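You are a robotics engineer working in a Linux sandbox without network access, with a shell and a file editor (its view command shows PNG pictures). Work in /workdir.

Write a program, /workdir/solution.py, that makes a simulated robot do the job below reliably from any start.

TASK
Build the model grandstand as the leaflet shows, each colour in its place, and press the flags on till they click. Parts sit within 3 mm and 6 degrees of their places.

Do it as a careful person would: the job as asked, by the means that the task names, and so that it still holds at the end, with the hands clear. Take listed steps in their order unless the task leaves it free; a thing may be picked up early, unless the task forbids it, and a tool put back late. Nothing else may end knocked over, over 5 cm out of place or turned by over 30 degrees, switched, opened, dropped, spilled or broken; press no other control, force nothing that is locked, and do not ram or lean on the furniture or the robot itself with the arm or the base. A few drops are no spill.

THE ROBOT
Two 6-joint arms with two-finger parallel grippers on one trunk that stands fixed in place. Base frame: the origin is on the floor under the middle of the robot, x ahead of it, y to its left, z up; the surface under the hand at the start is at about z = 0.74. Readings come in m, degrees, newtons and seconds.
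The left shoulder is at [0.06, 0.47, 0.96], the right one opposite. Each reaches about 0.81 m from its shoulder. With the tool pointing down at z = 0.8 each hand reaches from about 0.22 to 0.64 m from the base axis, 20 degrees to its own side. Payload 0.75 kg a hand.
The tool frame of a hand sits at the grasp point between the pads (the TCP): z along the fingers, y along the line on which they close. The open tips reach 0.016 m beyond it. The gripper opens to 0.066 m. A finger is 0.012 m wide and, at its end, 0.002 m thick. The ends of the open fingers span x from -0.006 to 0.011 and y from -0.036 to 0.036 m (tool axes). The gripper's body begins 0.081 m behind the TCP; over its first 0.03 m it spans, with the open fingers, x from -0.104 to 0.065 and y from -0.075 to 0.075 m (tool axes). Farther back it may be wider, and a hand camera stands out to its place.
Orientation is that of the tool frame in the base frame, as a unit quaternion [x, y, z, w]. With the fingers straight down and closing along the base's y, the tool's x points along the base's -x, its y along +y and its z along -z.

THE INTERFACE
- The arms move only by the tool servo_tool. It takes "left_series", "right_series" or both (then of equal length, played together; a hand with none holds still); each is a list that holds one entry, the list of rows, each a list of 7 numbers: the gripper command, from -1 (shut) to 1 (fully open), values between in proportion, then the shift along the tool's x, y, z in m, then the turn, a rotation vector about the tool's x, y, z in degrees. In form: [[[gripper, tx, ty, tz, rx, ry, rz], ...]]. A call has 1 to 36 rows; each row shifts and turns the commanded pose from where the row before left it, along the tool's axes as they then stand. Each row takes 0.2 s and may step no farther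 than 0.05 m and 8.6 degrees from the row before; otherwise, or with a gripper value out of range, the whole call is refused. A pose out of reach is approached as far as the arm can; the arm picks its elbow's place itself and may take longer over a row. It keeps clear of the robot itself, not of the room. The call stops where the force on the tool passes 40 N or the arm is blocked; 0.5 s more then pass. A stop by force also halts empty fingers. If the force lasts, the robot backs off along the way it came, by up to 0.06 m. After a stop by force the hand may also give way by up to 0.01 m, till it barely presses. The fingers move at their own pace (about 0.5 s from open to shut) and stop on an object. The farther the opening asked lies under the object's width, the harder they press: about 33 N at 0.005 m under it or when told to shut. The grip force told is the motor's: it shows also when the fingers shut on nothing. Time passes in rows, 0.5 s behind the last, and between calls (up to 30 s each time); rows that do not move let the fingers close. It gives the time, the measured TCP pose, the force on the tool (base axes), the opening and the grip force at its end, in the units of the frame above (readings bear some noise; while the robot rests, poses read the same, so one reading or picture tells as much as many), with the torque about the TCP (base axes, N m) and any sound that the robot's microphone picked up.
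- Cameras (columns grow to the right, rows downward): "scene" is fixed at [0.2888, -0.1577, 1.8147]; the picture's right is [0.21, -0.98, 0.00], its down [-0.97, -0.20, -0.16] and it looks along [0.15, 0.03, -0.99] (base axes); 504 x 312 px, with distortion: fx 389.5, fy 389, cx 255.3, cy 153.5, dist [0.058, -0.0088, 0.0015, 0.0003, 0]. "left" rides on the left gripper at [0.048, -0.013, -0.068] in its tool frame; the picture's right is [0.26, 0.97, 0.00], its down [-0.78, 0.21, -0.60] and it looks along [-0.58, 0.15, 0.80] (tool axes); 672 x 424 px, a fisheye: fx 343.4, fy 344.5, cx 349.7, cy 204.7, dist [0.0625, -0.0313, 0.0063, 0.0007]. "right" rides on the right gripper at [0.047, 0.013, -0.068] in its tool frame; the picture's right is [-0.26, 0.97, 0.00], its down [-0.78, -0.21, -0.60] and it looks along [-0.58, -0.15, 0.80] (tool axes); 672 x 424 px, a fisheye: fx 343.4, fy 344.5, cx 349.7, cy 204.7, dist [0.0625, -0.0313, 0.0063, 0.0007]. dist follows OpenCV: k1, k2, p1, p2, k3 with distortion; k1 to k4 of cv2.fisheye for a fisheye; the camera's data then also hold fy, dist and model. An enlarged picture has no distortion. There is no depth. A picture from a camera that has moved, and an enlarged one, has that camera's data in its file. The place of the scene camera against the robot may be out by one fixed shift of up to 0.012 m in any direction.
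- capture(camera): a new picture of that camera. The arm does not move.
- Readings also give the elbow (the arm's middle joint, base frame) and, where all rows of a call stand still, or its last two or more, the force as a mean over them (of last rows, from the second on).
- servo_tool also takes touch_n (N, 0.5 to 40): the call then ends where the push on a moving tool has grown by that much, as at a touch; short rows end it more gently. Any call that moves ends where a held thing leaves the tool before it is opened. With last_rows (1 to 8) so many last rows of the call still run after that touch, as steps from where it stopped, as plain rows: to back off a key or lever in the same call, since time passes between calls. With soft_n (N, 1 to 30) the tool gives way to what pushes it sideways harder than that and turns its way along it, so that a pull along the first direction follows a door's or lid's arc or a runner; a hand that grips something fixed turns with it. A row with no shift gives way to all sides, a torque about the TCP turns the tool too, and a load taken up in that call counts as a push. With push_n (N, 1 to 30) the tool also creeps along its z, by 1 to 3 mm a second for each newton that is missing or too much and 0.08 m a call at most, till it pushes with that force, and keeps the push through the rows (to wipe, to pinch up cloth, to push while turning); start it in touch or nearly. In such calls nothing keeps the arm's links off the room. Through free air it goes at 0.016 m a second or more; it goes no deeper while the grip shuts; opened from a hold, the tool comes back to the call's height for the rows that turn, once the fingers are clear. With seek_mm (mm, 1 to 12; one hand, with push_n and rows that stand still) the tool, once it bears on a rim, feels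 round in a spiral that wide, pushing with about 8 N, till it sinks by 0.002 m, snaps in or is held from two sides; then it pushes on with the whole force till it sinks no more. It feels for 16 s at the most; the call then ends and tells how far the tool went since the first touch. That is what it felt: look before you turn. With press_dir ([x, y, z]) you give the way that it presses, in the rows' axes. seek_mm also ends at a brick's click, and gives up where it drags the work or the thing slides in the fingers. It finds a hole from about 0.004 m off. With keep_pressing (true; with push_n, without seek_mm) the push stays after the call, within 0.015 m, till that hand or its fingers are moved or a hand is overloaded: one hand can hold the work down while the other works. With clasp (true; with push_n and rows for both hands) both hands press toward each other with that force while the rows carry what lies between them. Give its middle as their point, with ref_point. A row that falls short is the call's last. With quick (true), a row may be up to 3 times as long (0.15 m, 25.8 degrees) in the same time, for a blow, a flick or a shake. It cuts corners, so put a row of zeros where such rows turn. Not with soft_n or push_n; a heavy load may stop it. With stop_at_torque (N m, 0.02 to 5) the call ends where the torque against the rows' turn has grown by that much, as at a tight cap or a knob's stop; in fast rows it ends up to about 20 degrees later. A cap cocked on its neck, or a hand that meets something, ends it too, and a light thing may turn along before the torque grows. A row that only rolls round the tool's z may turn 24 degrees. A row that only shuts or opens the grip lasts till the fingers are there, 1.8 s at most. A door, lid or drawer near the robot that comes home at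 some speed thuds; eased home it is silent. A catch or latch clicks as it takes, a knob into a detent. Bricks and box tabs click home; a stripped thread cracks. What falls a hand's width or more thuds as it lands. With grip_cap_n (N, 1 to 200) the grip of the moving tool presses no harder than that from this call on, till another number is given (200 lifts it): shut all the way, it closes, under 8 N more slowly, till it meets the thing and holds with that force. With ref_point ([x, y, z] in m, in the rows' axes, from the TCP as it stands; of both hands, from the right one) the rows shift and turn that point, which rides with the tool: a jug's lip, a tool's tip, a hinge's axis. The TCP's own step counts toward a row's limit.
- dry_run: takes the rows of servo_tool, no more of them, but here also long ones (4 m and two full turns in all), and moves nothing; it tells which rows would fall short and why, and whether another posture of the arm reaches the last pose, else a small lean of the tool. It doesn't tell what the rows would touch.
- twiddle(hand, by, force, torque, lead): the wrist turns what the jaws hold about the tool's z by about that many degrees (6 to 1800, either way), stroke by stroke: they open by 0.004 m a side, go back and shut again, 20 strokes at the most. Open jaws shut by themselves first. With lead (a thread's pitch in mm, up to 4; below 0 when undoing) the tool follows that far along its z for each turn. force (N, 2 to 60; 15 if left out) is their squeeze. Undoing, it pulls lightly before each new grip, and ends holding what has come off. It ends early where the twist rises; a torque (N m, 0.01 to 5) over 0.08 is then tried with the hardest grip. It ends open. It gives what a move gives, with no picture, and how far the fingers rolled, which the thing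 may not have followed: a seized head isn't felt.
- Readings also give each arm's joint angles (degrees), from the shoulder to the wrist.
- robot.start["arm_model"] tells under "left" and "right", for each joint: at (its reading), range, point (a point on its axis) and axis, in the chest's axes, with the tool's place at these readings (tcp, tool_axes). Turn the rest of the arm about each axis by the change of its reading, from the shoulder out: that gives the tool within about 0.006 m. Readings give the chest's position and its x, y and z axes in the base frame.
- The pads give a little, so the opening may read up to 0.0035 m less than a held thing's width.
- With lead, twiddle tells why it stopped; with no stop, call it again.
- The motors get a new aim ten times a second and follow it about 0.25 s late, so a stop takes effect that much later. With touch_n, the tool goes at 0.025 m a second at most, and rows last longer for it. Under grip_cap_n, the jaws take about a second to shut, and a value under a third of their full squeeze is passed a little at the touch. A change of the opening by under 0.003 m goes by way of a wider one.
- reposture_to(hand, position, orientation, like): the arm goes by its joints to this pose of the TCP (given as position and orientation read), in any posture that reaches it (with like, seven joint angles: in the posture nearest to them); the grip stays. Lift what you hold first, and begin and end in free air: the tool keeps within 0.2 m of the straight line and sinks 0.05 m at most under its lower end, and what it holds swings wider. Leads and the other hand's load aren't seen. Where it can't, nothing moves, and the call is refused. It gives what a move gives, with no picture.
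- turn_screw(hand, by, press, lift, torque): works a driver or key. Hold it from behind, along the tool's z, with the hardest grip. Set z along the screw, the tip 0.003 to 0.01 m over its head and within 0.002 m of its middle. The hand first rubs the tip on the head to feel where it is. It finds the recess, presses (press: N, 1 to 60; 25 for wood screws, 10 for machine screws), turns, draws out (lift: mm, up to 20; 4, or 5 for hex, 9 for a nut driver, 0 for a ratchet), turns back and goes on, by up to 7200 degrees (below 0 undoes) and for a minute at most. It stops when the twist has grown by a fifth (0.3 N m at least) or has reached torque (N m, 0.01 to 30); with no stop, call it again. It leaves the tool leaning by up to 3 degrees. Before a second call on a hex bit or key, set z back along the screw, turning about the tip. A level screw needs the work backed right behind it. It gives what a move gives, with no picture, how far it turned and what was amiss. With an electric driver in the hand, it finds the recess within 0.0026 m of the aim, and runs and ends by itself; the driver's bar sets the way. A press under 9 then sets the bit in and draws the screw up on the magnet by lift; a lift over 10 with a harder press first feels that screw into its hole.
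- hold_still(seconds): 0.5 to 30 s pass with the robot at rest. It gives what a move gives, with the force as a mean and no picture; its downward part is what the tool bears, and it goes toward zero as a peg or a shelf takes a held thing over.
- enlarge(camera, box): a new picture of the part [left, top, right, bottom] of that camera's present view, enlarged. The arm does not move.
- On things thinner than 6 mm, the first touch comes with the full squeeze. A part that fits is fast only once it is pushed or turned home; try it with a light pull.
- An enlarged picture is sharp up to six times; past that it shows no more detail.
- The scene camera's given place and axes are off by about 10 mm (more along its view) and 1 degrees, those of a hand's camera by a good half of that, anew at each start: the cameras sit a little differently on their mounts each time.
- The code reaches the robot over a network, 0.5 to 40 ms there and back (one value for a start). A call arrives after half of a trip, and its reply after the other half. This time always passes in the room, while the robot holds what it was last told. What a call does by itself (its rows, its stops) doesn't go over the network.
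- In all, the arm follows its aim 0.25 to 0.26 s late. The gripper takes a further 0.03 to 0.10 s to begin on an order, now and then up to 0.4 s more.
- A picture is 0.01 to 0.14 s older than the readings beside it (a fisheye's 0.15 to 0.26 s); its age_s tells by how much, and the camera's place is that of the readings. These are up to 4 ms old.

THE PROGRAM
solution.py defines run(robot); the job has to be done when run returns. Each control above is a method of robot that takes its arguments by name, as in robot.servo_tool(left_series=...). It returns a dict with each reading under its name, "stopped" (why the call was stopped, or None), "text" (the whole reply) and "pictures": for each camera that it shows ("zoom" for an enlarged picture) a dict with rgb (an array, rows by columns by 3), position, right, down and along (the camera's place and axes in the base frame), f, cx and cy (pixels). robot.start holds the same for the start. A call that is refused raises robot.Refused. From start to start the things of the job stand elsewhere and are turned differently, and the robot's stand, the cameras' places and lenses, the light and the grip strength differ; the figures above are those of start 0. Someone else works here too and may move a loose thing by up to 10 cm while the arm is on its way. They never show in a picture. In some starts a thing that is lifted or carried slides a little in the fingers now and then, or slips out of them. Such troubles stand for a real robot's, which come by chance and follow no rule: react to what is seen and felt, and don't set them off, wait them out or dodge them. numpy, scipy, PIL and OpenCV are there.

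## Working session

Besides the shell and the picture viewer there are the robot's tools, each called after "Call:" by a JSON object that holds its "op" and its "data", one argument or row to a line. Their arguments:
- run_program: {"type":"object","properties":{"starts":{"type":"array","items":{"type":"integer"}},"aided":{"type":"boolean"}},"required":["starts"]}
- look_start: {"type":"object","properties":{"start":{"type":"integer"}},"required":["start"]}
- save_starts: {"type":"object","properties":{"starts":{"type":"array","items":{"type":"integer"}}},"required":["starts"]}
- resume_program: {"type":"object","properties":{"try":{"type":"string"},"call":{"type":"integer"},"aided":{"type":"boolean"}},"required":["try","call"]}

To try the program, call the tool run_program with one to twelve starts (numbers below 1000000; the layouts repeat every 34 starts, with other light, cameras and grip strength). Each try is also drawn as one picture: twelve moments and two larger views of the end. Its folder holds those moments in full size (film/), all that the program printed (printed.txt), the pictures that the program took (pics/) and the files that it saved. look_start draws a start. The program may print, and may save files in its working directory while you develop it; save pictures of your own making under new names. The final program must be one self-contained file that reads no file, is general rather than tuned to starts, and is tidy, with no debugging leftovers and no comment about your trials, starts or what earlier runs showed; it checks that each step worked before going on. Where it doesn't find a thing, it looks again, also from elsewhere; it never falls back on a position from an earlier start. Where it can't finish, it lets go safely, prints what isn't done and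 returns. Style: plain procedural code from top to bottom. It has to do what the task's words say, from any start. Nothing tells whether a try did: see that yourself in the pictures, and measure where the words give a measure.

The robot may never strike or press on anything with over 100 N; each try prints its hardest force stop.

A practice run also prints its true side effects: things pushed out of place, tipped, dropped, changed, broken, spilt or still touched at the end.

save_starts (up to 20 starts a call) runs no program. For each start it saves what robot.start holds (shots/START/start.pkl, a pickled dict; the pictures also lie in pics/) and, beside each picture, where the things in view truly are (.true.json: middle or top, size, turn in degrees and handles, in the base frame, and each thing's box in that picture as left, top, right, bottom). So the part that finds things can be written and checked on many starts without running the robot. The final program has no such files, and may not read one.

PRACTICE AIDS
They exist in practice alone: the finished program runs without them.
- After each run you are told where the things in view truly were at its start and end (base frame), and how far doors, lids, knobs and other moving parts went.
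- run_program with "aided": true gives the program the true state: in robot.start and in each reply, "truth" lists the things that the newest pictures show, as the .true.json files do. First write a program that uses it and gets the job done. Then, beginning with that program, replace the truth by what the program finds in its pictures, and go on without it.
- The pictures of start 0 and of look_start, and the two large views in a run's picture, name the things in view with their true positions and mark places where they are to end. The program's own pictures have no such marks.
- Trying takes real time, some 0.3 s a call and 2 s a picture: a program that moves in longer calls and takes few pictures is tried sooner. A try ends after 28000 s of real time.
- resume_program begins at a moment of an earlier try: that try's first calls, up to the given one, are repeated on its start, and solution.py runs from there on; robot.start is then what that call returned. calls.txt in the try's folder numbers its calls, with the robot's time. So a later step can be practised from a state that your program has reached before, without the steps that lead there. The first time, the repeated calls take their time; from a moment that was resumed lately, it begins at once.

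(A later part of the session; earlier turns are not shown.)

```bash
cd /workdir; ls; wc -l src/* dev/*; cat src/a_geom.py
```

```text
dev
mm.py
montage.py
pics
runs
shots
solution.py
src
start0
  203 src/a_geom.py
  168 src/b_fit.py
  123 src/c_arm.py
   42 src/d_parts.py
   12 dev/basem.py
   36 dev/cols.py
   21 dev/e1.py
   28 dev/e2.py
   35 dev/e3.py
   17 dev/e4.py
   35 dev/e5.py
   34 dev/e6.py
   24 dev/e7.py
    5 dev/env.py
   12 dev/fing2.py
   14 dev/fingm.py
   26 dev/kin0.py
   44 dev/lib0.py
   35 dev/partm.py
   20 dev/plot.py
    9 dev/pp.py
   62 dev/tools.py
   71 dev/x_move.py
 1076 total
"""Builds the model grandstand.

The hand cameras measure every part by fitting a model of its edges to their
pictures. Each part is gripped, brought over its place, lined up by sight, put
in by touch and checked by sight. Lengths are in metres, angles in degrees and
poses are 4 x 4 matrices.
"""
import functools
import itertools

import cv2
import numpy as np
from scipy.spatial import ConvexHull
from scipy.spatial.transform import Rotation

MM = 0.001


# ---------------------------------------------------------------- geometry

def pose(shift=(0, 0, 0), turn=(0, 0, 0)):
    """A pose from a shift and a rotation vector."""
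    T = np.eye(4)
    T[:3, :3] = Rotation.from_rotvec(np.radians(turn)).as_matrix()
    T[:3, 3] = shift
    return T


def inv(T):
    out = np.eye(4)
    out[:3, :3] = T[:3, :3].T
    out[:3, 3] = -T[:3, :3].T @ T[:3, 3]
    return out


def moved(T, points):
    return np.asarray(points) @ T[:3, :3].T + T[:3, 3]


def turn_of(T):
    return Rotation.from_matrix(T[:3, :3]).as_rotvec(degrees=True)


def twist_of(T):
    """Shift and rotation vector (radians) of a pose, as six numbers."""
    return np.r_[T[:3, 3], np.radians(turn_of(T))]


def from_twist(x):
    return pose(x[:3], np.degrees(x[3:]))


def unit(v):
    v = np.asarray(v, float)
    return v / np.maximum(np.linalg.norm(v, axis=-1, keepdims=True), 1e-12)


def norm(v):
    return float(np.linalg.norm(v))


def spread(shift_mm, turn_deg):
    """Covariance of a twist, from its standard deviations."""
    return np.diag(np.r_[np.ones(3) * shift_mm * MM, np.radians(np.ones(3) * turn_deg)] ** 2)


def carried_spread(cov, T):
    """The covariance of a twist in one frame, told in a frame where that one has the pose T."""
    A = np.zeros((6, 6))
    A[:3, :3] = A[3:, 3:] = T[:3, :3]
    A[:3, 3:] = np.cross(T[:3, 3], T[:3, :3].T).T
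    return A @ cov @ A.T


# ---------------------------------------------------------------- shapes

def solid(corners_mm):
    """A convex solid: its corners, its faces and its edges with the normals of their two faces."""
    corners = np.asarray(corners_mm, float) * MM
    hull = ConvexHull(corners)
    edges = []
    for i, face in enumerate(hull.simplices):
        for k, j in enumerate(hull.neighbors[i]):
            if j > i and hull.equations[i, :3] @ hull.equations[j, :3] < 0.9995:
                a, b = corners[np.delete(face, k)]
                edges.append((a, b, hull.equations[i, :3], hull.equations[j, :3]))
    _, first = np.unique(hull.equations.round(5) + 0.0, axis=0, return_index=True)
    corners = corners[hull.vertices]
    middle = (corners.min(0) + corners.max(0)) / 2
    return dict(corners=corners, planes=hull.equations[first], edges=edges, middle=middle,
                radius=np.linalg.norm(corners - middle, axis=1).max())


def ring(x, y, z, half_x, half_y):
    return [(x + i * half_x, y + j * half_y, z) for i, j in ((-1, -1), (1, -1), (1, 1), (-1, 1))]


def box(xs, ys, zs):
    return solid(list(itertools.product(xs, ys, zs)))


def column(x, y, levels):
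    """A solid with the rectangular sections (z, half_x, half_y)."""
    return solid([p for z, half_x, half_y in levels for p in ring(x, y, z, half_x, half_y)])


def lathe(x, y, levels, sides=20):
    """A solid with the round sections (z, radius)."""
    angles = np.arange(sides) * 2 * np.pi / sides
    return solid([(x + r * np.cos(a), y + r * np.sin(a), z) for z, r in levels for a in angles])


def rim(x, y, z, half_x, half_y):
    """The four edges of a hole in a level face, each with the way to its dark side."""
    corners = np.array(ring(x, y, z, half_x, half_y)) * MM
    ends = np.roll(corners, -1, axis=0)
    return [(a, b, np.cross((0, 0, 1), unit(b - a))) for a, b in zip(corners, ends)]


def make_model(solids, marks=(), tint=None):
    """Points along all outer edges of the solids and along the marks on their level faces."""
    up = np.array([0, 0, 1.0])
    lines = [(a, b, n1, n2, np.zeros(3), i) for i, s in enumerate(solids) for a, b, n1, n2 in s["edges"]]
    lines += [(a, b, up, up, dark, -1) for a, b, dark in marks]
    rows = []
    for a, b, n1, n2, dark, owner in lines:
        count = max(1, round(min(norm(b - a) / MM * 1.5, 4 * np.sqrt(norm(b - a) / MM))))
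        for t in (np.arange(count) + 0.5) / count:
            rows.append(np.r_[a + t * (b - a), unit(b - a), n1, n2, dark, owner])
    rows = np.array(rows)
    keep = np.ones(len(rows), bool)
    for i, s in enumerate(solids):
        others = (rows[:, 15] != i) & (rows[:, 15] >= 0)
        for n in (rows[:, 6:9], rows[:, 9:12]):
            keep &= ~(others & (depth_in(s, rows[:, :3] + n * 0.05 * MM) > -0.01 * MM))
    rows = rows[keep]
    crease = (rows[:, 15] < 0) | (np.sum(rows[:, 6:9] * rows[:, 9:12], 1) < 0.6)
    return dict(solids=solids, at=rows[:, :3], way=rows[:, 3:6], n1=rows[:, 6:9], n2=rows[:, 9:12],
                dark=rows[:, 12:15], crease=crease, tint=tint)


def depth_in(s, points):
    """How deep the points lie in a solid; outside it, minus a lower bound of their distance."""
    return -(points @ s["planes"][:, :3].T + s["planes"][:, 3]).max(-1)


def shaded(solids, eye, points, margin):
    """Which of the points the solids, grown by the margin, hide from the eye."""
    hidden = np.zeros(len(points), bool)
    rays = points - eye
    length = np.linalg.norm(rays, axis=1)
    rays = rays / length[:, None]
    for s in solids:
        offset = s["middle"] - eye
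        near = np.flatnonzero(~hidden & (offset @ offset - (rays @ offset) ** 2 < (s["radius"] + 2 * abs(margin)) ** 2))
        if len(near):
            start = s["planes"][:, :3] @ eye + s["planes"][:, 3] - margin
            rate = rays[near] @ s["planes"][:, :3].T
            t = -start / np.where(np.abs(rate) < 1e-9, 1e-9, rate)
            enter = np.maximum(np.where(rate < 0, t, 0).max(1), 0)
            leave = np.where(rate >= 0, t, 9).min(1)
            hidden[near] = enter < np.minimum(leave, length[near] - 4 * max(margin, 0))
    return hidden


# ---------------------------------------------------------------- pictures

def to_pixels(pic, P):
    """Pixels of points given in the camera's frame."""
    x, y, z = P[..., 0], P[..., 1], P[..., 2]
    if pic.get("model") == "fisheye":
        r = np.maximum(np.hypot(x, y), 1e-9)
        angle = np.minimum(np.arctan2(r, z), 1.5)
        k, a2 = pic["dist"], angle * angle
        scale = angle * (1 + a2 * (k[0] + a2 * (k[1] + a2 * (k[2] + a2 * k[3])))) / r
    else:
        scale = 1 / np.maximum(z, 1e-3)
    return np.stack([pic["f"] * x * scale + pic["cx"], pic.get("fy", pic["f"]) * y * scale + pic["cy"]], -1) - 0.5


def to_rays(pic, uv):
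    """Unit rays, in the camera's frame, through the pixels."""
    x = (uv[..., 0] + 0.5 - pic["cx"]) / pic["f"]
    y = (uv[..., 1] + 0.5 - pic["cy"]) / pic.get("fy", pic["f"])
    if pic.get("model") != "fisheye":
        return unit(np.stack([x, y, np.ones_like(x)], -1))
    r = np.maximum(np.hypot(x, y), 1e-9)
    k, angle = pic["dist"], r
    for _ in range(8):
        a2 = angle * angle
        angle = r / (1 + a2 * (k[0] + a2 * (k[1] + a2 * (k[2] + a2 * k[3]))))
    return np.stack([x / r * np.sin(angle), y / r * np.sin(angle), np.cos(angle)], -1)


def in_picture(pic, uv, border):
    height, width = pic["rgb"].shape[:2]
    return (uv[..., 0] > border) & (uv[..., 0] < width - 1 - border) & (uv[..., 1] > border) & (uv[..., 1] < height - 1 - border)


def sample(image, uv):
    """The image's values at an (n, m, 2) array of pixels."""
    uv = uv.astype(np.float32)
    return cv2.remap(image, uv[..., 0], uv[..., 1], cv2.INTER_LINEAR, borderMode=cv2.BORDER_REPLICATE)
```

```bash
cd /workdir; cat src/b_fit.py src/c_arm.py src/d_parts.py
```

```text
# ---------------------------------------------------------------- fitting models to pictures

WAYS = 12


def smooth(pic):
    if "smooth" not in pic:
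        pic["smooth"] = cv2.GaussianBlur(pic["rgb"].astype(np.float32), (0, 0), 0.8)
    return pic["smooth"]


def edge_maps(pic, level):
    """How much each pixel, or its neighbourhood of 2 ** level pixels, looks like an edge of each direction."""
    maps = pic.setdefault("edge maps", {})
    if not maps:
        image = cv2.GaussianBlur(smooth(pic), (0, 0), 0.7)
        gx, gy = cv2.Sobel(image, -1, 1, 0, scale=0.125), cv2.Sobel(image, -1, 0, 1, scale=0.125)
        ones = np.ones((1, 3), np.float32)
        xx, yy, xy = cv2.transform(gx * gx, ones), cv2.transform(gy * gy, ones), cv2.transform(gx * gy, ones)
        size, angle = cv2.cartToPolar(xx - yy, 2 * xy)
        size = np.sqrt(size)
        size = size * size / (size * size + np.float32(30))
        cos, sin = size * np.cos(angle), size * np.sin(angle)
        full = []
        for k in range(WAYS):
            c, s = np.float32(np.cos(2 * np.pi * k / WAYS)), np.float32(np.sin(2 * np.pi * k / WAYS))
            full.append(np.clip((cos * c + sin * s - 0.6 * size) * 640, 0, 255).astype(np.uint8))
        maps[0] = np.array(full)
    if level not in maps:
        finer = edge_maps(pic, level - 1)
        wide = [cv2.addWeighted(cv2.dilate(m, np.ones((3, 3), np.uint8)), 0.6, m, 0.4, 0) for m in finer]
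        maps[level] = np.array([cv2.pyrDown(m) for m in wide])
    return maps[level]


def tint_map(pic, tint, level=0):
    """How much each pixel looks like the named colour, from 0 to 1."""
    maps = pic.setdefault("tint maps", {})
    if (tint, level) not in maps:
        maps[tint, level] = cv2.pyrDown(tint_map(pic, tint, level - 1)) if level else colour_match(pic, tint)
    return maps[tint, level]


def colour_match(pic, tint):
    image = smooth(pic)
    if tint == "dark":
        return np.clip(np.log(110 / (image.max(-1) + 5)), 0, 1)


def outline(pic, model, T, blockers=(), most=500):
    """The model's edge points that the camera sees if the model has the pose T in its frame."""
    eye = inv(T)[:3, 3]
    to_eye = unit(eye - model["at"])
    f1, f2 = np.sum(to_eye * model["n1"], 1), np.sum(to_eye * model["n2"], 1)
    contour = (f1 > 0) != (f2 > 0)
    P = moved(T, model["at"])
    uv = to_pixels(pic, P)
    shows = (contour | (model["crease"] & (np.minimum(f1, f2) > 0.12))) & (P[:, 2] > 0.01) & in_picture(pic, uv, 3)
    shows &= np.abs(np.sum(to_eye * model["way"], 1)) < 0.97
    ids = np.flatnonzero(shows)
    ids = ids[np.linspace(0, len(ids) - 1, min(len(ids), 2 * most)).astype(int)]
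    ids = ids[~shaded(model["solids"], eye, model["at"][ids], -0.1 * MM)]
    for solids, B, margin in blockers:
        ids = ids[~shaded(solids, inv(B)[:3, 3], moved(inv(B), P[ids]), margin)]
    ids = ids[np.linspace(0, len(ids) - 1, min(len(ids), most)).astype(int)]
    P, uv, at = P[ids], uv[ids], model["at"][ids]
    D = np.stack([(to_pixels(pic, P + 1e-5 * axis) - uv) / 1e-5 for axis in T[:3, :3].T], -1)
    along = unit(np.einsum("nij,nj->ni", D, model["way"][ids]))
    normal = along[:, ::-1] * (1, -1)
    inward = np.where(contour[ids, None], -unit(model["n1"][ids] + model["n2"][ids]), model["dark"][ids])
    normal *= np.where(np.einsum("ni,nij,nj->n", normal, D, inward) > 0, -1, 1)[:, None]
    return dict(ids=ids, uv=uv, normal=normal, J=np.concatenate([D, np.cross(at[:, None], D)], -1),
                contour=contour[ids], signed=model["dark"][ids].any(1))


def edge_offsets(pic, seen, reach, tint=None):
    """For each outline point, how far off along its normal the likeliest edge lies, and how clear it is."""
    steps = np.arange(-reach - 1, reach + 1.01, 0.5)
    line = seen["uv"][:, None] + steps[:, None] * seen["normal"][:, None]
    side = (seen["normal"][:, ::-1] * (1, -1))[:, None]
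    profile = sum(sample(smooth(pic), line + k * side) for k in (-1.2, 0, 1.2)) / 3
    change = profile[:, 2:] - profile[:, :-2]
    size = np.linalg.norm(change, axis=-1)
    size = np.where(seen["signed"][:, None] & (change.sum(-1) < 0), 0, size)
    if tint:
        alike = sample(tint_map(pic, tint), line)
        size *= np.where(seen["contour"][:, None], np.clip(0.5 + 10 * (alike[:, :-2] - alike[:, 2:]), 0.1, 1), 1)
    before, middle, after = size[:, :-2], size[:, 1:-1], size[:, 2:]
    clear = middle ** 2 / (middle ** 2 + 40) * (middle >= before) * (middle > after)
    merit = clear * np.sqrt(middle / (size.max(1, keepdims=True) + 1e-6)) * np.exp(-(steps[2:-2] / reach) ** 2)
    best = merit.argmax(1)
    pick = np.arange(len(best)), best
    shift = 0.25 * (before[pick] - after[pick]) / np.minimum(before[pick] - 2 * middle[pick] + after[pick], -1e-6)
    return steps[2:-2][best] + np.clip(shift, -0.25, 0.25), clear[pick]


def refine(views, model, T, cov, start=None, reaches=(4, 3, 2, 2), most=500):
    """Draws the model onto the nearest edges. Views are (picture, camera pose, blockers); T and cov are the prior."""
    prior = np.linalg.inv(cov)
    now = T if start is None else start
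    for reach in reaches:
        rows, offsets, weights = [np.zeros((0, 6))], [[]], [[]]
        for pic, camera, blockers in views:
            to_camera = inv(camera)
            seen = outline(pic, model, to_camera @ now, [(s, to_camera @ B, m) for s, B, m in blockers], most)
            if len(seen["ids"]):
                offset, clear = edge_offsets(pic, seen, reach, model["tint"])
                rows.append(np.einsum("ni,nij->nj", seen["normal"], seen["J"]))
                offsets.append(offset)
                weights.append(clear)
        J, offset, clear = np.concatenate(rows), np.concatenate(offsets), np.concatenate(weights)
        gap = twist_of(inv(now) @ T)
        x = np.zeros(6)
        share = min(1, 60 / max(len(J), 1)) / 0.6 ** 2
        for width in (reach, reach * 0.7, reach * 0.5, reach * 0.35, reach * 0.35):
            w = clear * share / (1 + ((offset - J @ x) / width) ** 2) ** 2
            info = J.T @ (J * w[:, None]) + prior
            x = np.linalg.solve(info, J.T @ (w * offset) + prior @ gap)
        now = now @ from_twist(x)
    match = clear * np.exp(-((offset - J @ x) / 1.2) ** 2)
    gap = twist_of(inv(now) @ T)
    return dict(pose=now, cov=np.linalg.inv(info), score=match.sum() / max(len(J), 1), count=len(J),
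                strain=gap @ prior @ gap)


def search(view, model, T, cov, rng, tries=1500, keep=3):
    """The poses within the prior that best cover edges of the picture, by annealed sampling."""
    pic, camera, blockers = view
    to_camera = inv(camera)
    seen = outline(pic, model, to_camera @ T, [(s, to_camera @ B, m) for s, B, m in blockers], 160)
    if len(seen["ids"]) < 8:
        return [T]
    root = np.linalg.cholesky(cov)
    G = (seen["J"] @ root).reshape(-1, 6)
    gains, axes = np.linalg.eigh(G.T @ G / len(seen["ids"]))
    gains = np.sqrt(np.maximum(gains, 1e-9))
    root, G = root @ axes, (G @ axes).astype(np.float32)
    way = np.round(np.arctan2(seen["normal"][:, 1], seen["normal"][:, 0]) / np.pi * WAYS).astype(int) % WAYS
    top = int(np.clip(np.log2(gains.max() / 2), 0, 3))
    Z = rng.normal(size=(2 * tries, 6))
    for stage, level in enumerate(np.repeat(np.arange(top, -1, -1), 2)):
        if stage:
            Z = Z[rng.choice(len(Z), tries, p=chance)]
            Z = Z + rng.normal(size=Z.shape) * np.minimum(2.0 ** level / gains, 0.5) * rng.uniform(0.1, 1, (tries, 1))
        maps = edge_maps(pic, level)
        uv = ((Z.astype(np.float32) @ G.T).reshape(len(Z), -1, 2) + seen["uv"].astype(np.float32)) / 2 ** level + 0.5
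        u, v = np.clip(uv[..., 0].astype(int), 0, maps.shape[2] - 1), np.clip(uv[..., 1].astype(int), 0, maps.shape[1] - 1)
        merit = maps[way, v, u].mean(1) / 255 - 0.004 * np.sum(Z * Z, 1)
        if model["tint"] and seen["contour"].any():
            alike, rim_uv, out = tint_map(pic, model["tint"], level), uv[:, seen["contour"]] - 0.5, 1.5 * seen["normal"][seen["contour"]]
            merit += 2 * (sample(alike, rim_uv - out) - sample(alike, rim_uv + out)).mean(1)
        chance = 1 / (np.argsort(np.argsort(-merit)) + 0.02 * tries) ** 2
        chance /= chance.sum()
    found = []
    for z in Z[np.argsort(-merit)[:tries // 2]]:
        if len(found) < keep and all(norm((z - other) * gains) > 3 for other in found):
            found.append(z)
    return [T @ from_twist(root @ z) for z in found]


def fit(views, model, T, cov, rng=np.random.default_rng(0)):
    """The pose of the model, known roughly as T with the covariance cov, that best matches the views."""
    starts = [T] + search(views[-1], model, T, cov, rng)
    rough = [refine(views, model, T, cov, start, (4, 2), 200) for start in starts]
    best = max(rough, key=lambda r: r["score"] - 0.003 * r["strain"])
    return refine(views, model, T, cov, best["pose"], (3, 2, 2))


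# ---------------------------------------------------------------- the arms

def about(axis, degrees):
    """Rotation matrices about the x, y or z axis (0, 1, 2)."""
    angle = np.radians(degrees)
    R = np.zeros(np.shape(angle) + (3, 3))
    i, j = (axis + 1) % 3, (axis + 2) % 3
    R[..., axis, axis] = 1
    R[..., i, i] = R[..., j, j] = np.cos(angle)
    R[..., j, i], R[..., i, j] = np.sin(angle), -np.sin(angle)
    return R


def tool_reading(reply, name):
    T = pose(reply[name + "_position"])
    T[:3, :3] = Rotation.from_quat(reply[name + "_orientation"]).as_matrix()
    return T


def camera_reading(pic):
    T = pose(pic["position"])
    T[:3, :3] = Rotation.from_matrix(np.c_[pic["right"], pic["down"], pic["along"]]).as_matrix()
    return T


def make_arm(start, name):
    """An arm's build, and what is believed about its errors: a shift of its root (3 numbers), the
    offsets of its joints (6), their sag (4) and the twist of its camera on the mount (6)."""
    model = start["arm_model"][name]
    points = np.array(model["point"] + [model["tcp"]])
    upper = points[3] - points[1]
    outward = np.cross(model["axis"][1], (0, 0, 1))
    arm = dict(name=name, side=model["axis"][0][2], shoulder=points[1] + start["chest position"],
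               upper=norm(upper), bend=np.degrees(np.arctan2(upper @ outward, upper[2])) - model["at"][1],
               fore=norm(points[5] - points[3]), hand=norm(points[7] - points[5]),
               limits=np.delete(model["range"], 2, axis=0), errors=np.zeros(19), held=None, grip=1.0,
               mount=inv(tool_reading(start, name)) @ camera_reading(start["pictures"][name]))
    arm["cov"] = np.diag(np.r_[[0.02] * 3, 1.0, 1.5, 1.5, 2.5, 2.5, 4, [0.7] * 4, [0] * 6] ** 2)
    arm["cov"][13:, 13:] = spread((4, 4, 8), 0.6)
    return arm


def forward(arm, q):
    """Tool poses, elbows, wrists and joint axes for joint angles."""
    q = np.asarray(q, float) * (arm["side"], 1, 1, arm["side"], 1, arm["side"])
    waist = about(2, q[..., 0])
    fore = waist @ about(1, q[..., 1] + q[..., 2])
    rolled = fore @ about(2, q[..., 3])
    tool = rolled @ about(1, q[..., 4]) @ about(2, q[..., 5])
    elbow = arm["shoulder"] + arm["upper"] * (waist @ about(1, q[..., 1] + arm["bend"]))[..., 2]
    wrist = elbow + arm["fore"] * fore[..., 2]
    T = np.zeros(q.shape[:-1] + (4, 4))
    T[..., :3, :3], T[..., :3, 3], T[..., 3, 3] = tool, wrist + arm["hand"] * tool[..., 2], 1
    return T, elbow, wrist, (waist[..., 1], fore[..., 2], rolled[..., 1])


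def joints_for(arm, T):
    """Joint angles for tool poses, and by how many degrees they keep off the arm's limits."""
    reach = T[..., :3, 3] - arm["hand"] * T[..., :3, 2] - arm["shoulder"]
    out, far = np.hypot(reach[..., 0], reach[..., 1]), np.linalg.norm(reach, axis=-1)
    a, b = arm["upper"], arm["fore"]
    waist = np.degrees(np.arctan2(reach[..., 1], reach[..., 0]))
    line = np.degrees(np.arctan2(out, reach[..., 2]))
    upper = line - np.degrees(np.arccos(np.clip((a * a + far * far - b * b) / (2 * a * far), -1, 1)))
    fore = line + np.degrees(np.arccos(np.clip((b * b + far * far - a * a) / (2 * b * far), -1, 1)))
    R = np.swapaxes(about(2, waist) @ about(1, fore), -1, -2) @ T[..., :3, :3]
    roll = np.degrees(np.arctan2(R[..., 1, 2], R[..., 0, 2]))
    pitch = np.degrees(np.arccos(np.clip(R[..., 2, 2], -1, 1)))
    spin = np.degrees(np.arctan2(R[..., 2, 1], -R[..., 2, 0]))
    side, lift = arm["side"], upper - arm["bend"]
    q = np.stack([side * waist, lift, fore - lift, side * roll, pitch, side * spin], -1)
    room = np.minimum(q - arm["limits"][:, 0], arm["limits"][:, 1] - q).min(-1)
    return q, np.minimum.reduce([room, fore - upper - 12, pitch - 8, 110 - np.abs(roll)])


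def joint_errors(arm, q, errors):
    """By how much the joints truly stand off their readings."""
    T, elbow, wrist, (across, roll, pitch) = forward(arm, q)
    hand = T[:3, 2]
    loads = (np.cross(wrist - arm["shoulder"], across)[2] / 0.4, np.cross(wrist - elbow, across)[2] / 0.3,
             np.cross(hand, roll)[2] * arm["side"], np.cross(hand, pitch)[2])
    return errors[3:9] + np.r_[0, errors[9:13] * loads, 0]


def true_tool(arm, reading, errors=None):
    """Where the tool truly is when it reads so."""
    errors = arm["errors"] if errors is None else errors
    q = joints_for(arm, reading)[0]
    return pose(errors[:3]) @ forward(arm, q + joint_errors(arm, q, errors))[0] @ inv(forward(arm, q)[0]) @ reading


def reading_for(arm, T):
    """The joint readings at which the tool truly has the pose T."""
    q = joints_for(arm, pose(-arm["errors"][:3]) @ T)[0]
    return q - joint_errors(arm, q - joint_errors(arm, q, arm["errors"]), arm["errors"])


def true_mount(arm, errors=None):
    return arm["mount"] @ from_twist((arm["errors"] if errors is None else errors)[13:])


def true_camera(arm, reading, errors=None):
    return true_tool(arm, reading, errors) @ true_mount(arm, errors)


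def linearised(arm, predict):
    """A pose that depends on the arm's errors, and the twist in its own frame per unit of each."""
    T = predict(arm["errors"])
    steps = np.eye(19) * 1e-5
    return T, np.array([twist_of(inv(T) @ predict(arm["errors"] + step)) for step in steps]).T / 1e-5


def learn(arm, predict, measured, cov):
    """Kalman update of the arm's errors by a measured pose."""
    before = arm["errors"]
    for _ in range(3):
        T, H = linearised(arm, predict)
        gain = arm["cov"] @ H.T @ np.linalg.inv(H @ arm["cov"] @ H.T + cov)
        arm["errors"] = before + gain @ (twist_of(inv(T) @ measured) + H @ (arm["errors"] - before))
    kept = np.eye(19) - gain @ H
    arm["cov"] = kept @ arm["cov"] @ kept.T + gain @ cov @ gain.T


# ---------------------------------------------------------------- the gripper and the kit (mm)

def section(z, xs, ys):
    return [(x, y, z) for x in xs for y in ys]


@functools.cache
def fingers(width_mm):
    """The two fingers' solids at an opening."""
    solids = []
    for side in (-1, 1):
        def ys(inner, outer):
            return side * (width_mm / 2 + inner), side * (width_mm / 2 + outer)
        solids.append(solid(section(16, (-1.7, 8.2), ys(0, 1.8)) + section(-38, (-21, 19), ys(5.2, 25.5))
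                            + section(-75, (-27, 19.5), ys(8, 28.5))))
        solids.append(solid([(20 + 8.6 * np.cos(a), y, -50 + 8.6 * np.sin(a))
                             for a in np.arange(8) * np.pi / 4 for y in ys(6, 26)]))
    return solids


def finger_tips(width_mm):
    """The outline of the finger tips, by which the camera finds its place on the hand."""
    solids = [solid(section(16, (-1.7, 8.2), side * (width_mm / 2 + np.array([0, 1.8])))
                    + section(-20, (-14.5, 15.4), side * (width_mm / 2 + np.array([3.5, 17.6])))) for side in (-1, 1)]
    model = make_model(solids, tint="dark")
    model["crease"][:] = False
    return only_where(model, model["at"][:, 2] > -16 * MM)


def only_where(model, keep):
    return {key: value[keep] if isinstance(value, np.ndarray) else value for key, value in model.items()}


def plate_model():
    marks = [edge for y in (-80, 0, 80) for edge in rim(0, y, 0, 39.2, 3.2)]
    marks += [edge for y in (-51, 51) for edge in rim(-53, y, 0, 2.2, 46.2)]
    marks += [edge for x in (-53, 53) for y in (-113, 113) for edge in rim(x, y, 0, 5.2, 5.2)]
    marks += rim(53, 0, 0, 2.2, 97.2)
    marks.append((np.array([-62, -120, 0]) * MM, np.array([-62, 120, 0]) * MM, np.zeros(3)))
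    return make_model([box((-66, 66), (-126, 126), (-16, 0))], marks)
```

```bash
cd /workdir; cat dev/x_move.py dev/e7.py dev/partm.py dev/tools.py dev/env.py
```

```text
import pickle,time
BAND=np.array([0.16,0.82,0.28,0.14,0.14,0.12])
LOG=[]; PICS={}
def note(arm,reply):
    n=arm['name']; arm['reading']=tool_reading(reply,n); arm['width']=reply[n+'_width']; arm['reply']=reply
def send(arm,commands,still=1,**options):
    rows=[]
    for T in commands:
        D=inv(arm['cmd'])@T; rows.append([float(arm['grip']),*map(float,D[:3,3]),*map(float,turn_of(D))]); arm['cmd']=T
    rows+=[[float(arm['grip']),0,0,0,0,0,0]]*still
    while rows:
        reply=arm['robot'].servo_tool(**{arm['name']+'_series':[rows[:36]]},**options); rows=rows[36:]; note(arm,reply)
        if reply['stopped']: print('STOP',reply['stopped']); arm['cmd']=arm['reading']; break
    return reply
def line(A,B,step=0.035,turn=7):
    w=turn_of(inv(A)@B); n=int(max(1,np.ceil(norm(B[:3,3]-A[:3,3])/step),np.ceil(norm(w)/turn)))
    return [pose((B[:3,3]-A[:3,3])*(i+1)/n)@A@pose(turn=w*(i+1)/n) for i in range(n)]
def tool(arm): return true_tool(arm,arm['reading'])
def go(arm,T,step=0.035,still=1,tag='',**o):
    q0=joints_for(arm,arm['reading'])[0]; q=reading_for(arm,T); e=q-q0
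    way=np.where(np.abs(e)>[0.03,0.05,0.05,0.08,0.08,0.1],np.sign(e),0)
    c=q+arm['droop']+BAND*way
    send(arm,line(arm['cmd'],forward(arm,c)[0],step),still,**o)
    q1=joints_for(arm,arm['reading'])[0]
    if not arm['reply']['stopped'] and np.abs(q1-q).max()<1.5: arm['droop']=arm['droop']+np.where(way!=0,0.6*(q-q1),0)
    err=(tool(arm)[:3,3]-T[:3,3])*1000
    LOG.append(dict(tag=tag,arm=arm['name'],q0=q0,q=q,c=c,q1=q1,err=err,F=arm['reply'][arm['name']+'_ft_force'],t=arm['reply']['t']))
    return err
def settle(arm,T,tol=0.5,n=6,tag='s'):
    for i in range(n):
        e=go(arm,T,still=0,tag=tag+str(i))
        if norm(e[:2])<tol and abs(e[2])<2*tol: break
    return e
def grip(arm,mm,**o):
    arm['grip']=float(np.clip(mm/33-1,-1,1)); send(arm,[],1,**o); return arm['width']*1000
def look(arm,name=None,box=None):
    pic=arm['robot'].capture(camera=arm['name'])['pictures'][arm['name']] if box is None else arm['robot'].enlarge(camera=arm['name'],box=box)['pictures']['zoom']
    pic['reading']=camera_reading(pic)@inv(arm['mount']); pic['width']=arm['width']; pic['arm']=arm['name']
    if box is None: arm['pic']=pic
    if name: PICS[name]=dict(pic,camera=true_camera(arm,pic['reading']),tool=true_tool(arm,pic['reading']))
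    return pic
def zoom(arm,P,half_mm,name):
    C=true_camera(arm,arm['reading']); p=moved(inv(C),P); u,v=to_pixels(arm['pic'],p); h=max(30,min(200,half_mm*MM/norm(p)*343))
    u=np.clip(u,h,672-h); v=np.clip(v,h,424-h)
    return look(arm,name,[int(u-h),int(v-h),int(u+h),int(v+h)])
def blockers(arm): return [(fingers(round(arm['width']*1000)),inv(true_mount(arm)),1*MM)]
def measure(arm,pic,model,pred,noise,bl,extra=spread(1,0.3)):
    T,H=linearised(arm,pred); views=[(pic,np.eye(4),bl)]
    r=fit(views,model,T,H@arm['cov']@H.T+extra)
    if r['score']>0.5:
        r2=refine(views,model,r['pose'],spread(20,5),reaches=(2,2)); learn(arm,pred,r2['pose'],r2['cov']+noise)
    return r['score']
def aim(yaw=0,tilt=0): return pose(turn=(0,0,yaw))@pose(turn=(0,180-tilt,0))
PLATE=plate_model()
def sight(arm,B,name=None):
    pic=look(arm,name); return measure(arm,pic,PLATE,lambda e:inv(true_camera(arm,pic['reading'],e))@B,spread(0.3,0.1),blockers(arm))
def setup(robot):
    A={n:make_arm(robot.start,n) for n in ('left','right')}
    for a in A.values(): a['robot']=robot; note(a,robot.start); a['cmd']=a['reading']; a['droop']=np.array([0,-0.5,0,0.3*a['side']*0,-0.1,0])
    return A
def calibrate(arm,B):
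    s=arm['side']; out=[]
    for k,(d,yaw,tilt) in enumerate([((-0.03,-0.08*s,0.2),0,15),((-0.03,-0.07*s,0.13),30*s,15),((0,-0.08*s,0.14),90*s,20),((-0.06,-0.1*s,0.12),-30*s,5),((-0.08,-0.05*s,0.1),20*s,40)]):
        T=pose(B[:3,3]+d)@aim(yaw,tilt)
        while joints_for(arm,T)[1]<8: T=pose(0.01*unit(arm['shoulder']-T[:3,3])*(1,1,0))@T
        go(arm,T,still=3)
        if k==0:
            pic=look(arm); out.append(measure(arm,pic,finger_tips(arm['width']*1000),lambda e:inv(true_mount(arm,e)),spread((0.7,0.2,0.7),0.2),[]))
        out.append(sight(arm,B,'cal_%s%d'%(arm['name'],k)))
    print(arm['name'],np.round(out,2))
def finish(): pickle.dump((LOG,{k:{a:b for a,b in p.items() if a not in('smooth','edge maps','tint maps')} for k,p in PICS.items()}),open('data.pkl','wb'))
def run(robot):
    A=setup(robot); L,R=A['left'],A['right']
    K=np.array([0.425,-0.075,0.762]); B=pose(K)
    def view(arm,P,dist,yaw,tilt,name,zs):
        T=aim(yaw,tilt); C=T@true_mount(arm); d=C[:3,:3]@unit([0,-0.42,1.0]); T[:3,3]=np.array(P)-dist*d-C[:3,3]
        if joints_for(arm,T)[1]<3 or T[2,3]<0.8: print('skip',name,T[:3,3].round(3)); return
        go(arm,T,still=3); look(arm,name)
        for j,(off,h) in enumerate(zs): zoom(arm,np.array(P)+np.array(off)*MM,h,name+'_z%d'%j)
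    try:
        go(L,pose([0.3,0.3,1.05])@aim()); calibrate(R,B); go(R,pose([0.3,-0.35,1.05])@aim()); calibrate(L,B)
        for k,(yaw,tilt) in enumerate([(0,-10),(0,25),(-50,25),(-90,30)]):
            view(L,(0.316,0.205,0.755),0.24,yaw,tilt,'row%d'%k,[((0,-45,0),40),((0,45,0),40)])
        for k,(yaw,tilt) in enumerate([(0,30),(-60,35),(-130,30)]):
            view(L,(0.478,0.205,0.755),0.26,yaw,tilt,'roof%d'%k,[((0,-85,0),25),((0,75,0),40)])
        go(L,pose([0.3,0.3,1.05])@aim())
        for k,(yaw,tilt) in enumerate([(0,-15),(0,25),(-45,30),(-90,35)]):
            view(R,(0.282,-0.015,0.76),0.2,yaw+90,tilt,'fig%d'%k,[((0,0,0),35)])
        go(R,pose([0.33,-0.3,1.0])@aim())
        for k,(yaw,tilt) in enumerate([(-90,-15),(-90,30),(-130,35),(-60,35)]):
            view(R,(0.262,-0.53,0.765),0.24,yaw,tilt,'flag%d'%k,[((0,0,0),45)])
        go(R,pose([0.4,-0.5,1.0])@aim())
        for k,(yaw,tilt) in enumerate([(0,-15),(-60,-5)]):
            view(R,(0.608,-0.475,0.745),0.28,yaw,tilt,'lying%d'%k,[((0,0,0),40)])
    finally: finish()
def frame_m(p):
    c=p['c']; s=[column(0,0,[(0,39-c,3-c),(p['ch'],39,3),(p['h1'],39,3)]),box((p['x1'],39),(-3,3),(p['h1'],p['h2'])),box((p['x2'],39),(-3,3),(p['h2'],p['h3']))]
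    for k,h in enumerate((p['h1'],p['h2'],p['h3'])):
        s.append(column(p['tx']+26*(k-1),0,[(h,p['tl'],p['tw']),(h+p['t1'],p['tl'],p['tw']),(h+p['t2'],p['tl2'],p['tw2'])]))
    return make_model(s)
p_frame=dict(c=1.2,ch=1.7,h1=28,h2=45,h3=62,x1=-13,x2=13,tx=0,tl=4,tw=3,t1=4.6,t2=7,tl2=2.4,tw2=1.4)
def post_m(p):
    return make_model([column(0,0,[(0,5-p['c'],5-p['c']),(p['ch'],5,5),(p['h'],5,5)]),column(0,0,[(p['h'],p['t'],p['t']),(p['h1'],p['t'],p['t']),(121,p['t2'],p['t2'])])])
p_post=dict(c=1.2,ch=1.8,h=112,t=3,h1=116.5,t2=1.15)
def holders_m(p):
    s=[box((p['X0'],p['X1']),(p['Y0'],p['Y1']),(-22,-16.1))]
    for y in (-180,-232,-284): s.append(column(70,y,[(-16,p['fx'],p['fy']),(-16+p['fh'],p['fx'],p['fy'])]))
    for x in (40,95):
        for y in (-345,-397): s.append(column(x,y,[(-16,p['px'],p['px']),(-16+p['ph'],p['px'],p['px'])]))
    s.append(column(-25,-290,[(-16,p['wx'],p['wy']),(-16+p['wh'],p['wx'],p['wy'])]))
    for y in (-220,-355): s.append(column(-87,y,[(-16,p['bx'],p['by']),(-16+p['bh'],p['bx'],p['by'])]))
    return make_model(s)
p_hold=dict(X0=-190,X1=126,Y0=-425,Y1=424,fx=45.3,fy=9.3,fh=7,px=11.2,ph=14,wx=8.2,wy=103.2,wh=14,bx=8.2,by=52.2,bh=7)
def row_m(p,peg):
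    s=[box((-12,12),(-100,100),(0,p['h']))]
    for k in range(10): s.append(box((p['b0'],p['b1']),(k*20-90-p['bl'],k*20-90+p['bl']),(p['h'],19)))
    s.append(column(p['gx'],peg+p['gy'],[(p['h'],p['g'],p['g']),(p['g1'],p['g'],p['g']),(p['g2'],p['gt'],p['gt'])]))
    return make_model(s,[e for y in(-80,0,80) for e in rim(p['hx'],y,p['h'],p['hl'],p['hw'])])
p_row=dict(h=9,b0=9,b1=12,bl=9,gx=0,gy=0,g=2.5,g1=12,g2=14.5,gt=1.2,hx=0,hl=4.3,hw=3.5)
def roof_m(p):
    s=[box((-63,63),(-124,124),(0,p['h'])),box((p['s0'],p['s1']),(-p['sl'],p['sl']),(p['h'],26))]
    for y in(-1,1): s.append(lathe(p['px'],y*p['py'],[(p['h'],p['pr']),(p['p1'],p['pr'])],10))
    return make_model(s,[e for x in(-53,53) for y in(-113,113) for e in rim(x,y,p['h'],p['hw'],p['hw'])])
p_roof=dict(h=6,s0=-8,s1=8,sl=45,px=0,py=80,pr=2,p1=14,hw=3.8)
def show_fit(build,p,items,n=8,cols=4,scale=0.6):
    ims=[]
    for it in items:
        for pic,c,b,*a in it['views']:
            im=big(pic,1,0.7); draw(im,(pic,c,b),build(p,*a),it['pose']); ims.append(im[::-1,::-1])
    tile(ims[:n],cols,scale=scale)
import glob
def loadpic(run,idx,start=None):
    d=glob.glob('/workdir/runs/%03d_start%s'%(run,'*' if start is None else start))[0]
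    f=glob.glob(d+'/pics/%03d_*.json'%idx)[0]
    c=json.load(open(f)); c={k:(np.array(v) if isinstance(v,list) else v) for k,v in c.items()}
    c['rgb']=cv2.imread(f[:-4]+'png')[:,:,::-1].copy(); return c
def save(img,out='/tmp/m.png'): cv2.imwrite(out,np.ascontiguousarray(img[:,:,::-1]))
def tile(ims,cols,out='/tmp/m.png',scale=1.0,labels=None):
    import sys; sys.path.insert(0,'/workdir')
    from montage import montage
    montage([np.ascontiguousarray(i[:,:,::-1]) for i in ims],cols,out,scale,labels)
def campose(c):
    T=np.eye(4); T[:3,:3]=Rotation.from_matrix(np.c_[c['right'],c['down'],c['along']]).as_matrix(); T[:3,3]=c['position']; return T
def draw(img,view,model,T,col=(255,0,255),sc=1):
    pic,camera,blockers=view; tc=inv(camera)
    seen=outline(pic,model,tc@T,[(s,tc@B,m) for s,B,m in blockers],3000)
    for u,v in seen['uv']: cv2.circle(img,(int(((u+.5)*sc-.5)*16),int(((v+.5)*sc-.5)*16)),10,col,-1,cv2.LINE_AA,4)
    return img
def big(pic,sc=1,gam=1): 
    im=cv2.resize(pic['rgb'],None,fx=sc,fy=sc,interpolation=cv2.INTER_CUBIC)
    return im if gam==1 else (255*(im/255.)**gam).astype(np.uint8)
from scipy.spatial import cKDTree
def fitdims(build,p,free,items,iters=6,reach=3,verbose=True,psig=2.0):
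    """items: list of dict(views,pose,cov,[prior]); fits the params and each item's pose."""
    p=dict(p); p0=dict(p)
    for it in items: it.setdefault('prior',it['pose'].copy())
    for k in range(iters):
        cache={}
        def get(arg):
            if arg not in cache:
                M=build(p,*arg); key=lambda m:np.c_[m['at']*1000,np.abs(m['way'])*2,(m['n1']+m['n2'])*2]
                dP=[]
                for f in free:
                    q=dict(p); q[f]+=0.01; M2=build(q,*arg); d,i=cKDTree(key(M2)).query(key(M))
                    dP.append(np.where((d<0.1)[:,None],(M2['at'][i]-M['at'])/0.01,0))
                cache[arg]=M,np.array(dP)
            return cache[arg]
        n=len(free); N=n+6*len(items)
        rows=[];offs=[];cl=[]
        for a,it in enumerate(items):
            for pic,camera,bl,*arg in it['views']:
                M,dP=get(tuple(arg))
                tc=inv(camera); seen=outline(pic,M,tc@it['pose'],[(s,tc@B,m) for s,B,m in bl],1500)
                if len(seen['ids'])==0: continue
                o,c=edge_offsets(pic,seen,reach*(2 if k<2 else 1)*(1 if pic.get('model') else 1.7),M['tint']); Jn=np.einsum('ni,nij->nj',seen['normal'],seen['J'])
                R=np.zeros((len(o),N)); R[:,:n]=np.einsum('nj,fnj->nf',Jn[:,:3],dP[:,seen['ids']]); R[:,n+6*a:n+6*a+6]=Jn
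                rows.append(R);offs.append(o);cl.append(c)
        J=np.concatenate(rows);o=np.concatenate(offs);c=np.concatenate(cl)
        Pr=np.zeros((N,N)); g=np.zeros(N); Pr[:n,:n]=np.eye(n)/psig**2; g[:n]=[p0[f]-p[f] for f in free]
        for a,it in enumerate(items):
            s=slice(n+6*a,n+6*a+6); Pr[s,s]=np.linalg.inv(it['cov']); g[s]=twist_of(inv(it['pose'])@it['prior'])
        x=np.zeros(N)
        for wd in (4,3,2,1.5,1,1):
            w=c/(1+((o-J@x)/wd)**2)**2; H=J.T@(J*w[:,None])+Pr; x=np.linalg.solve(H,J.T@(w*o)+Pr@g)
        for i,f in enumerate(free): p[f]+=x[i]
        for a,it in enumerate(items): it['pose']=it['pose']@from_twist(x[n+6*a:n+6*a+6])
    sd=np.sqrt(np.diag(np.linalg.inv(H)))
    if verbose: print(' '.join('%s=%.2f(%.2f)'%(f,p[f],sd[i]) for i,f in enumerate(free)),'| med resid %.2f px'%np.median(np.abs(o-J@x)))
    return p
def rundata(run,start='*'): return pickle.load(open(glob.glob('/workdir/runs/%03d_start%s'%(run,start))[0]+'/data.pkl','rb'))
def tw(T): return twist_of(T)*np.r_[[1000]*3,[57.3]*3]
def fb(p): return [(fingers(round(p['width']*1000)),p['tool'],1*MM)]
import os,sys,pickle,json,time,glob
os.environ['OMP_NUM_THREADS']='1'; os.environ['OPENBLAS_NUM_THREADS']='1'
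for _f in sorted(glob.glob('/workdir/src/*.py')): exec(compile(open(_f).read(),_f,'exec'))
exec(open('/workdir/dev/tools.py').read()); exec(open('/workdir/dev/plot.py').read())
np.set_printoptions(precision=2,suppress=True,linewidth=170)
```

```bash
cd /workdir; sed -i 's/(0.262,-0.53,0.765)/(0.27,-0.57,0.765)/' dev/e7.py; cat src/*.py dev/x_move.py dev/e7.py > solution.py; python -c "import solution"
```

```text
(no output)
```

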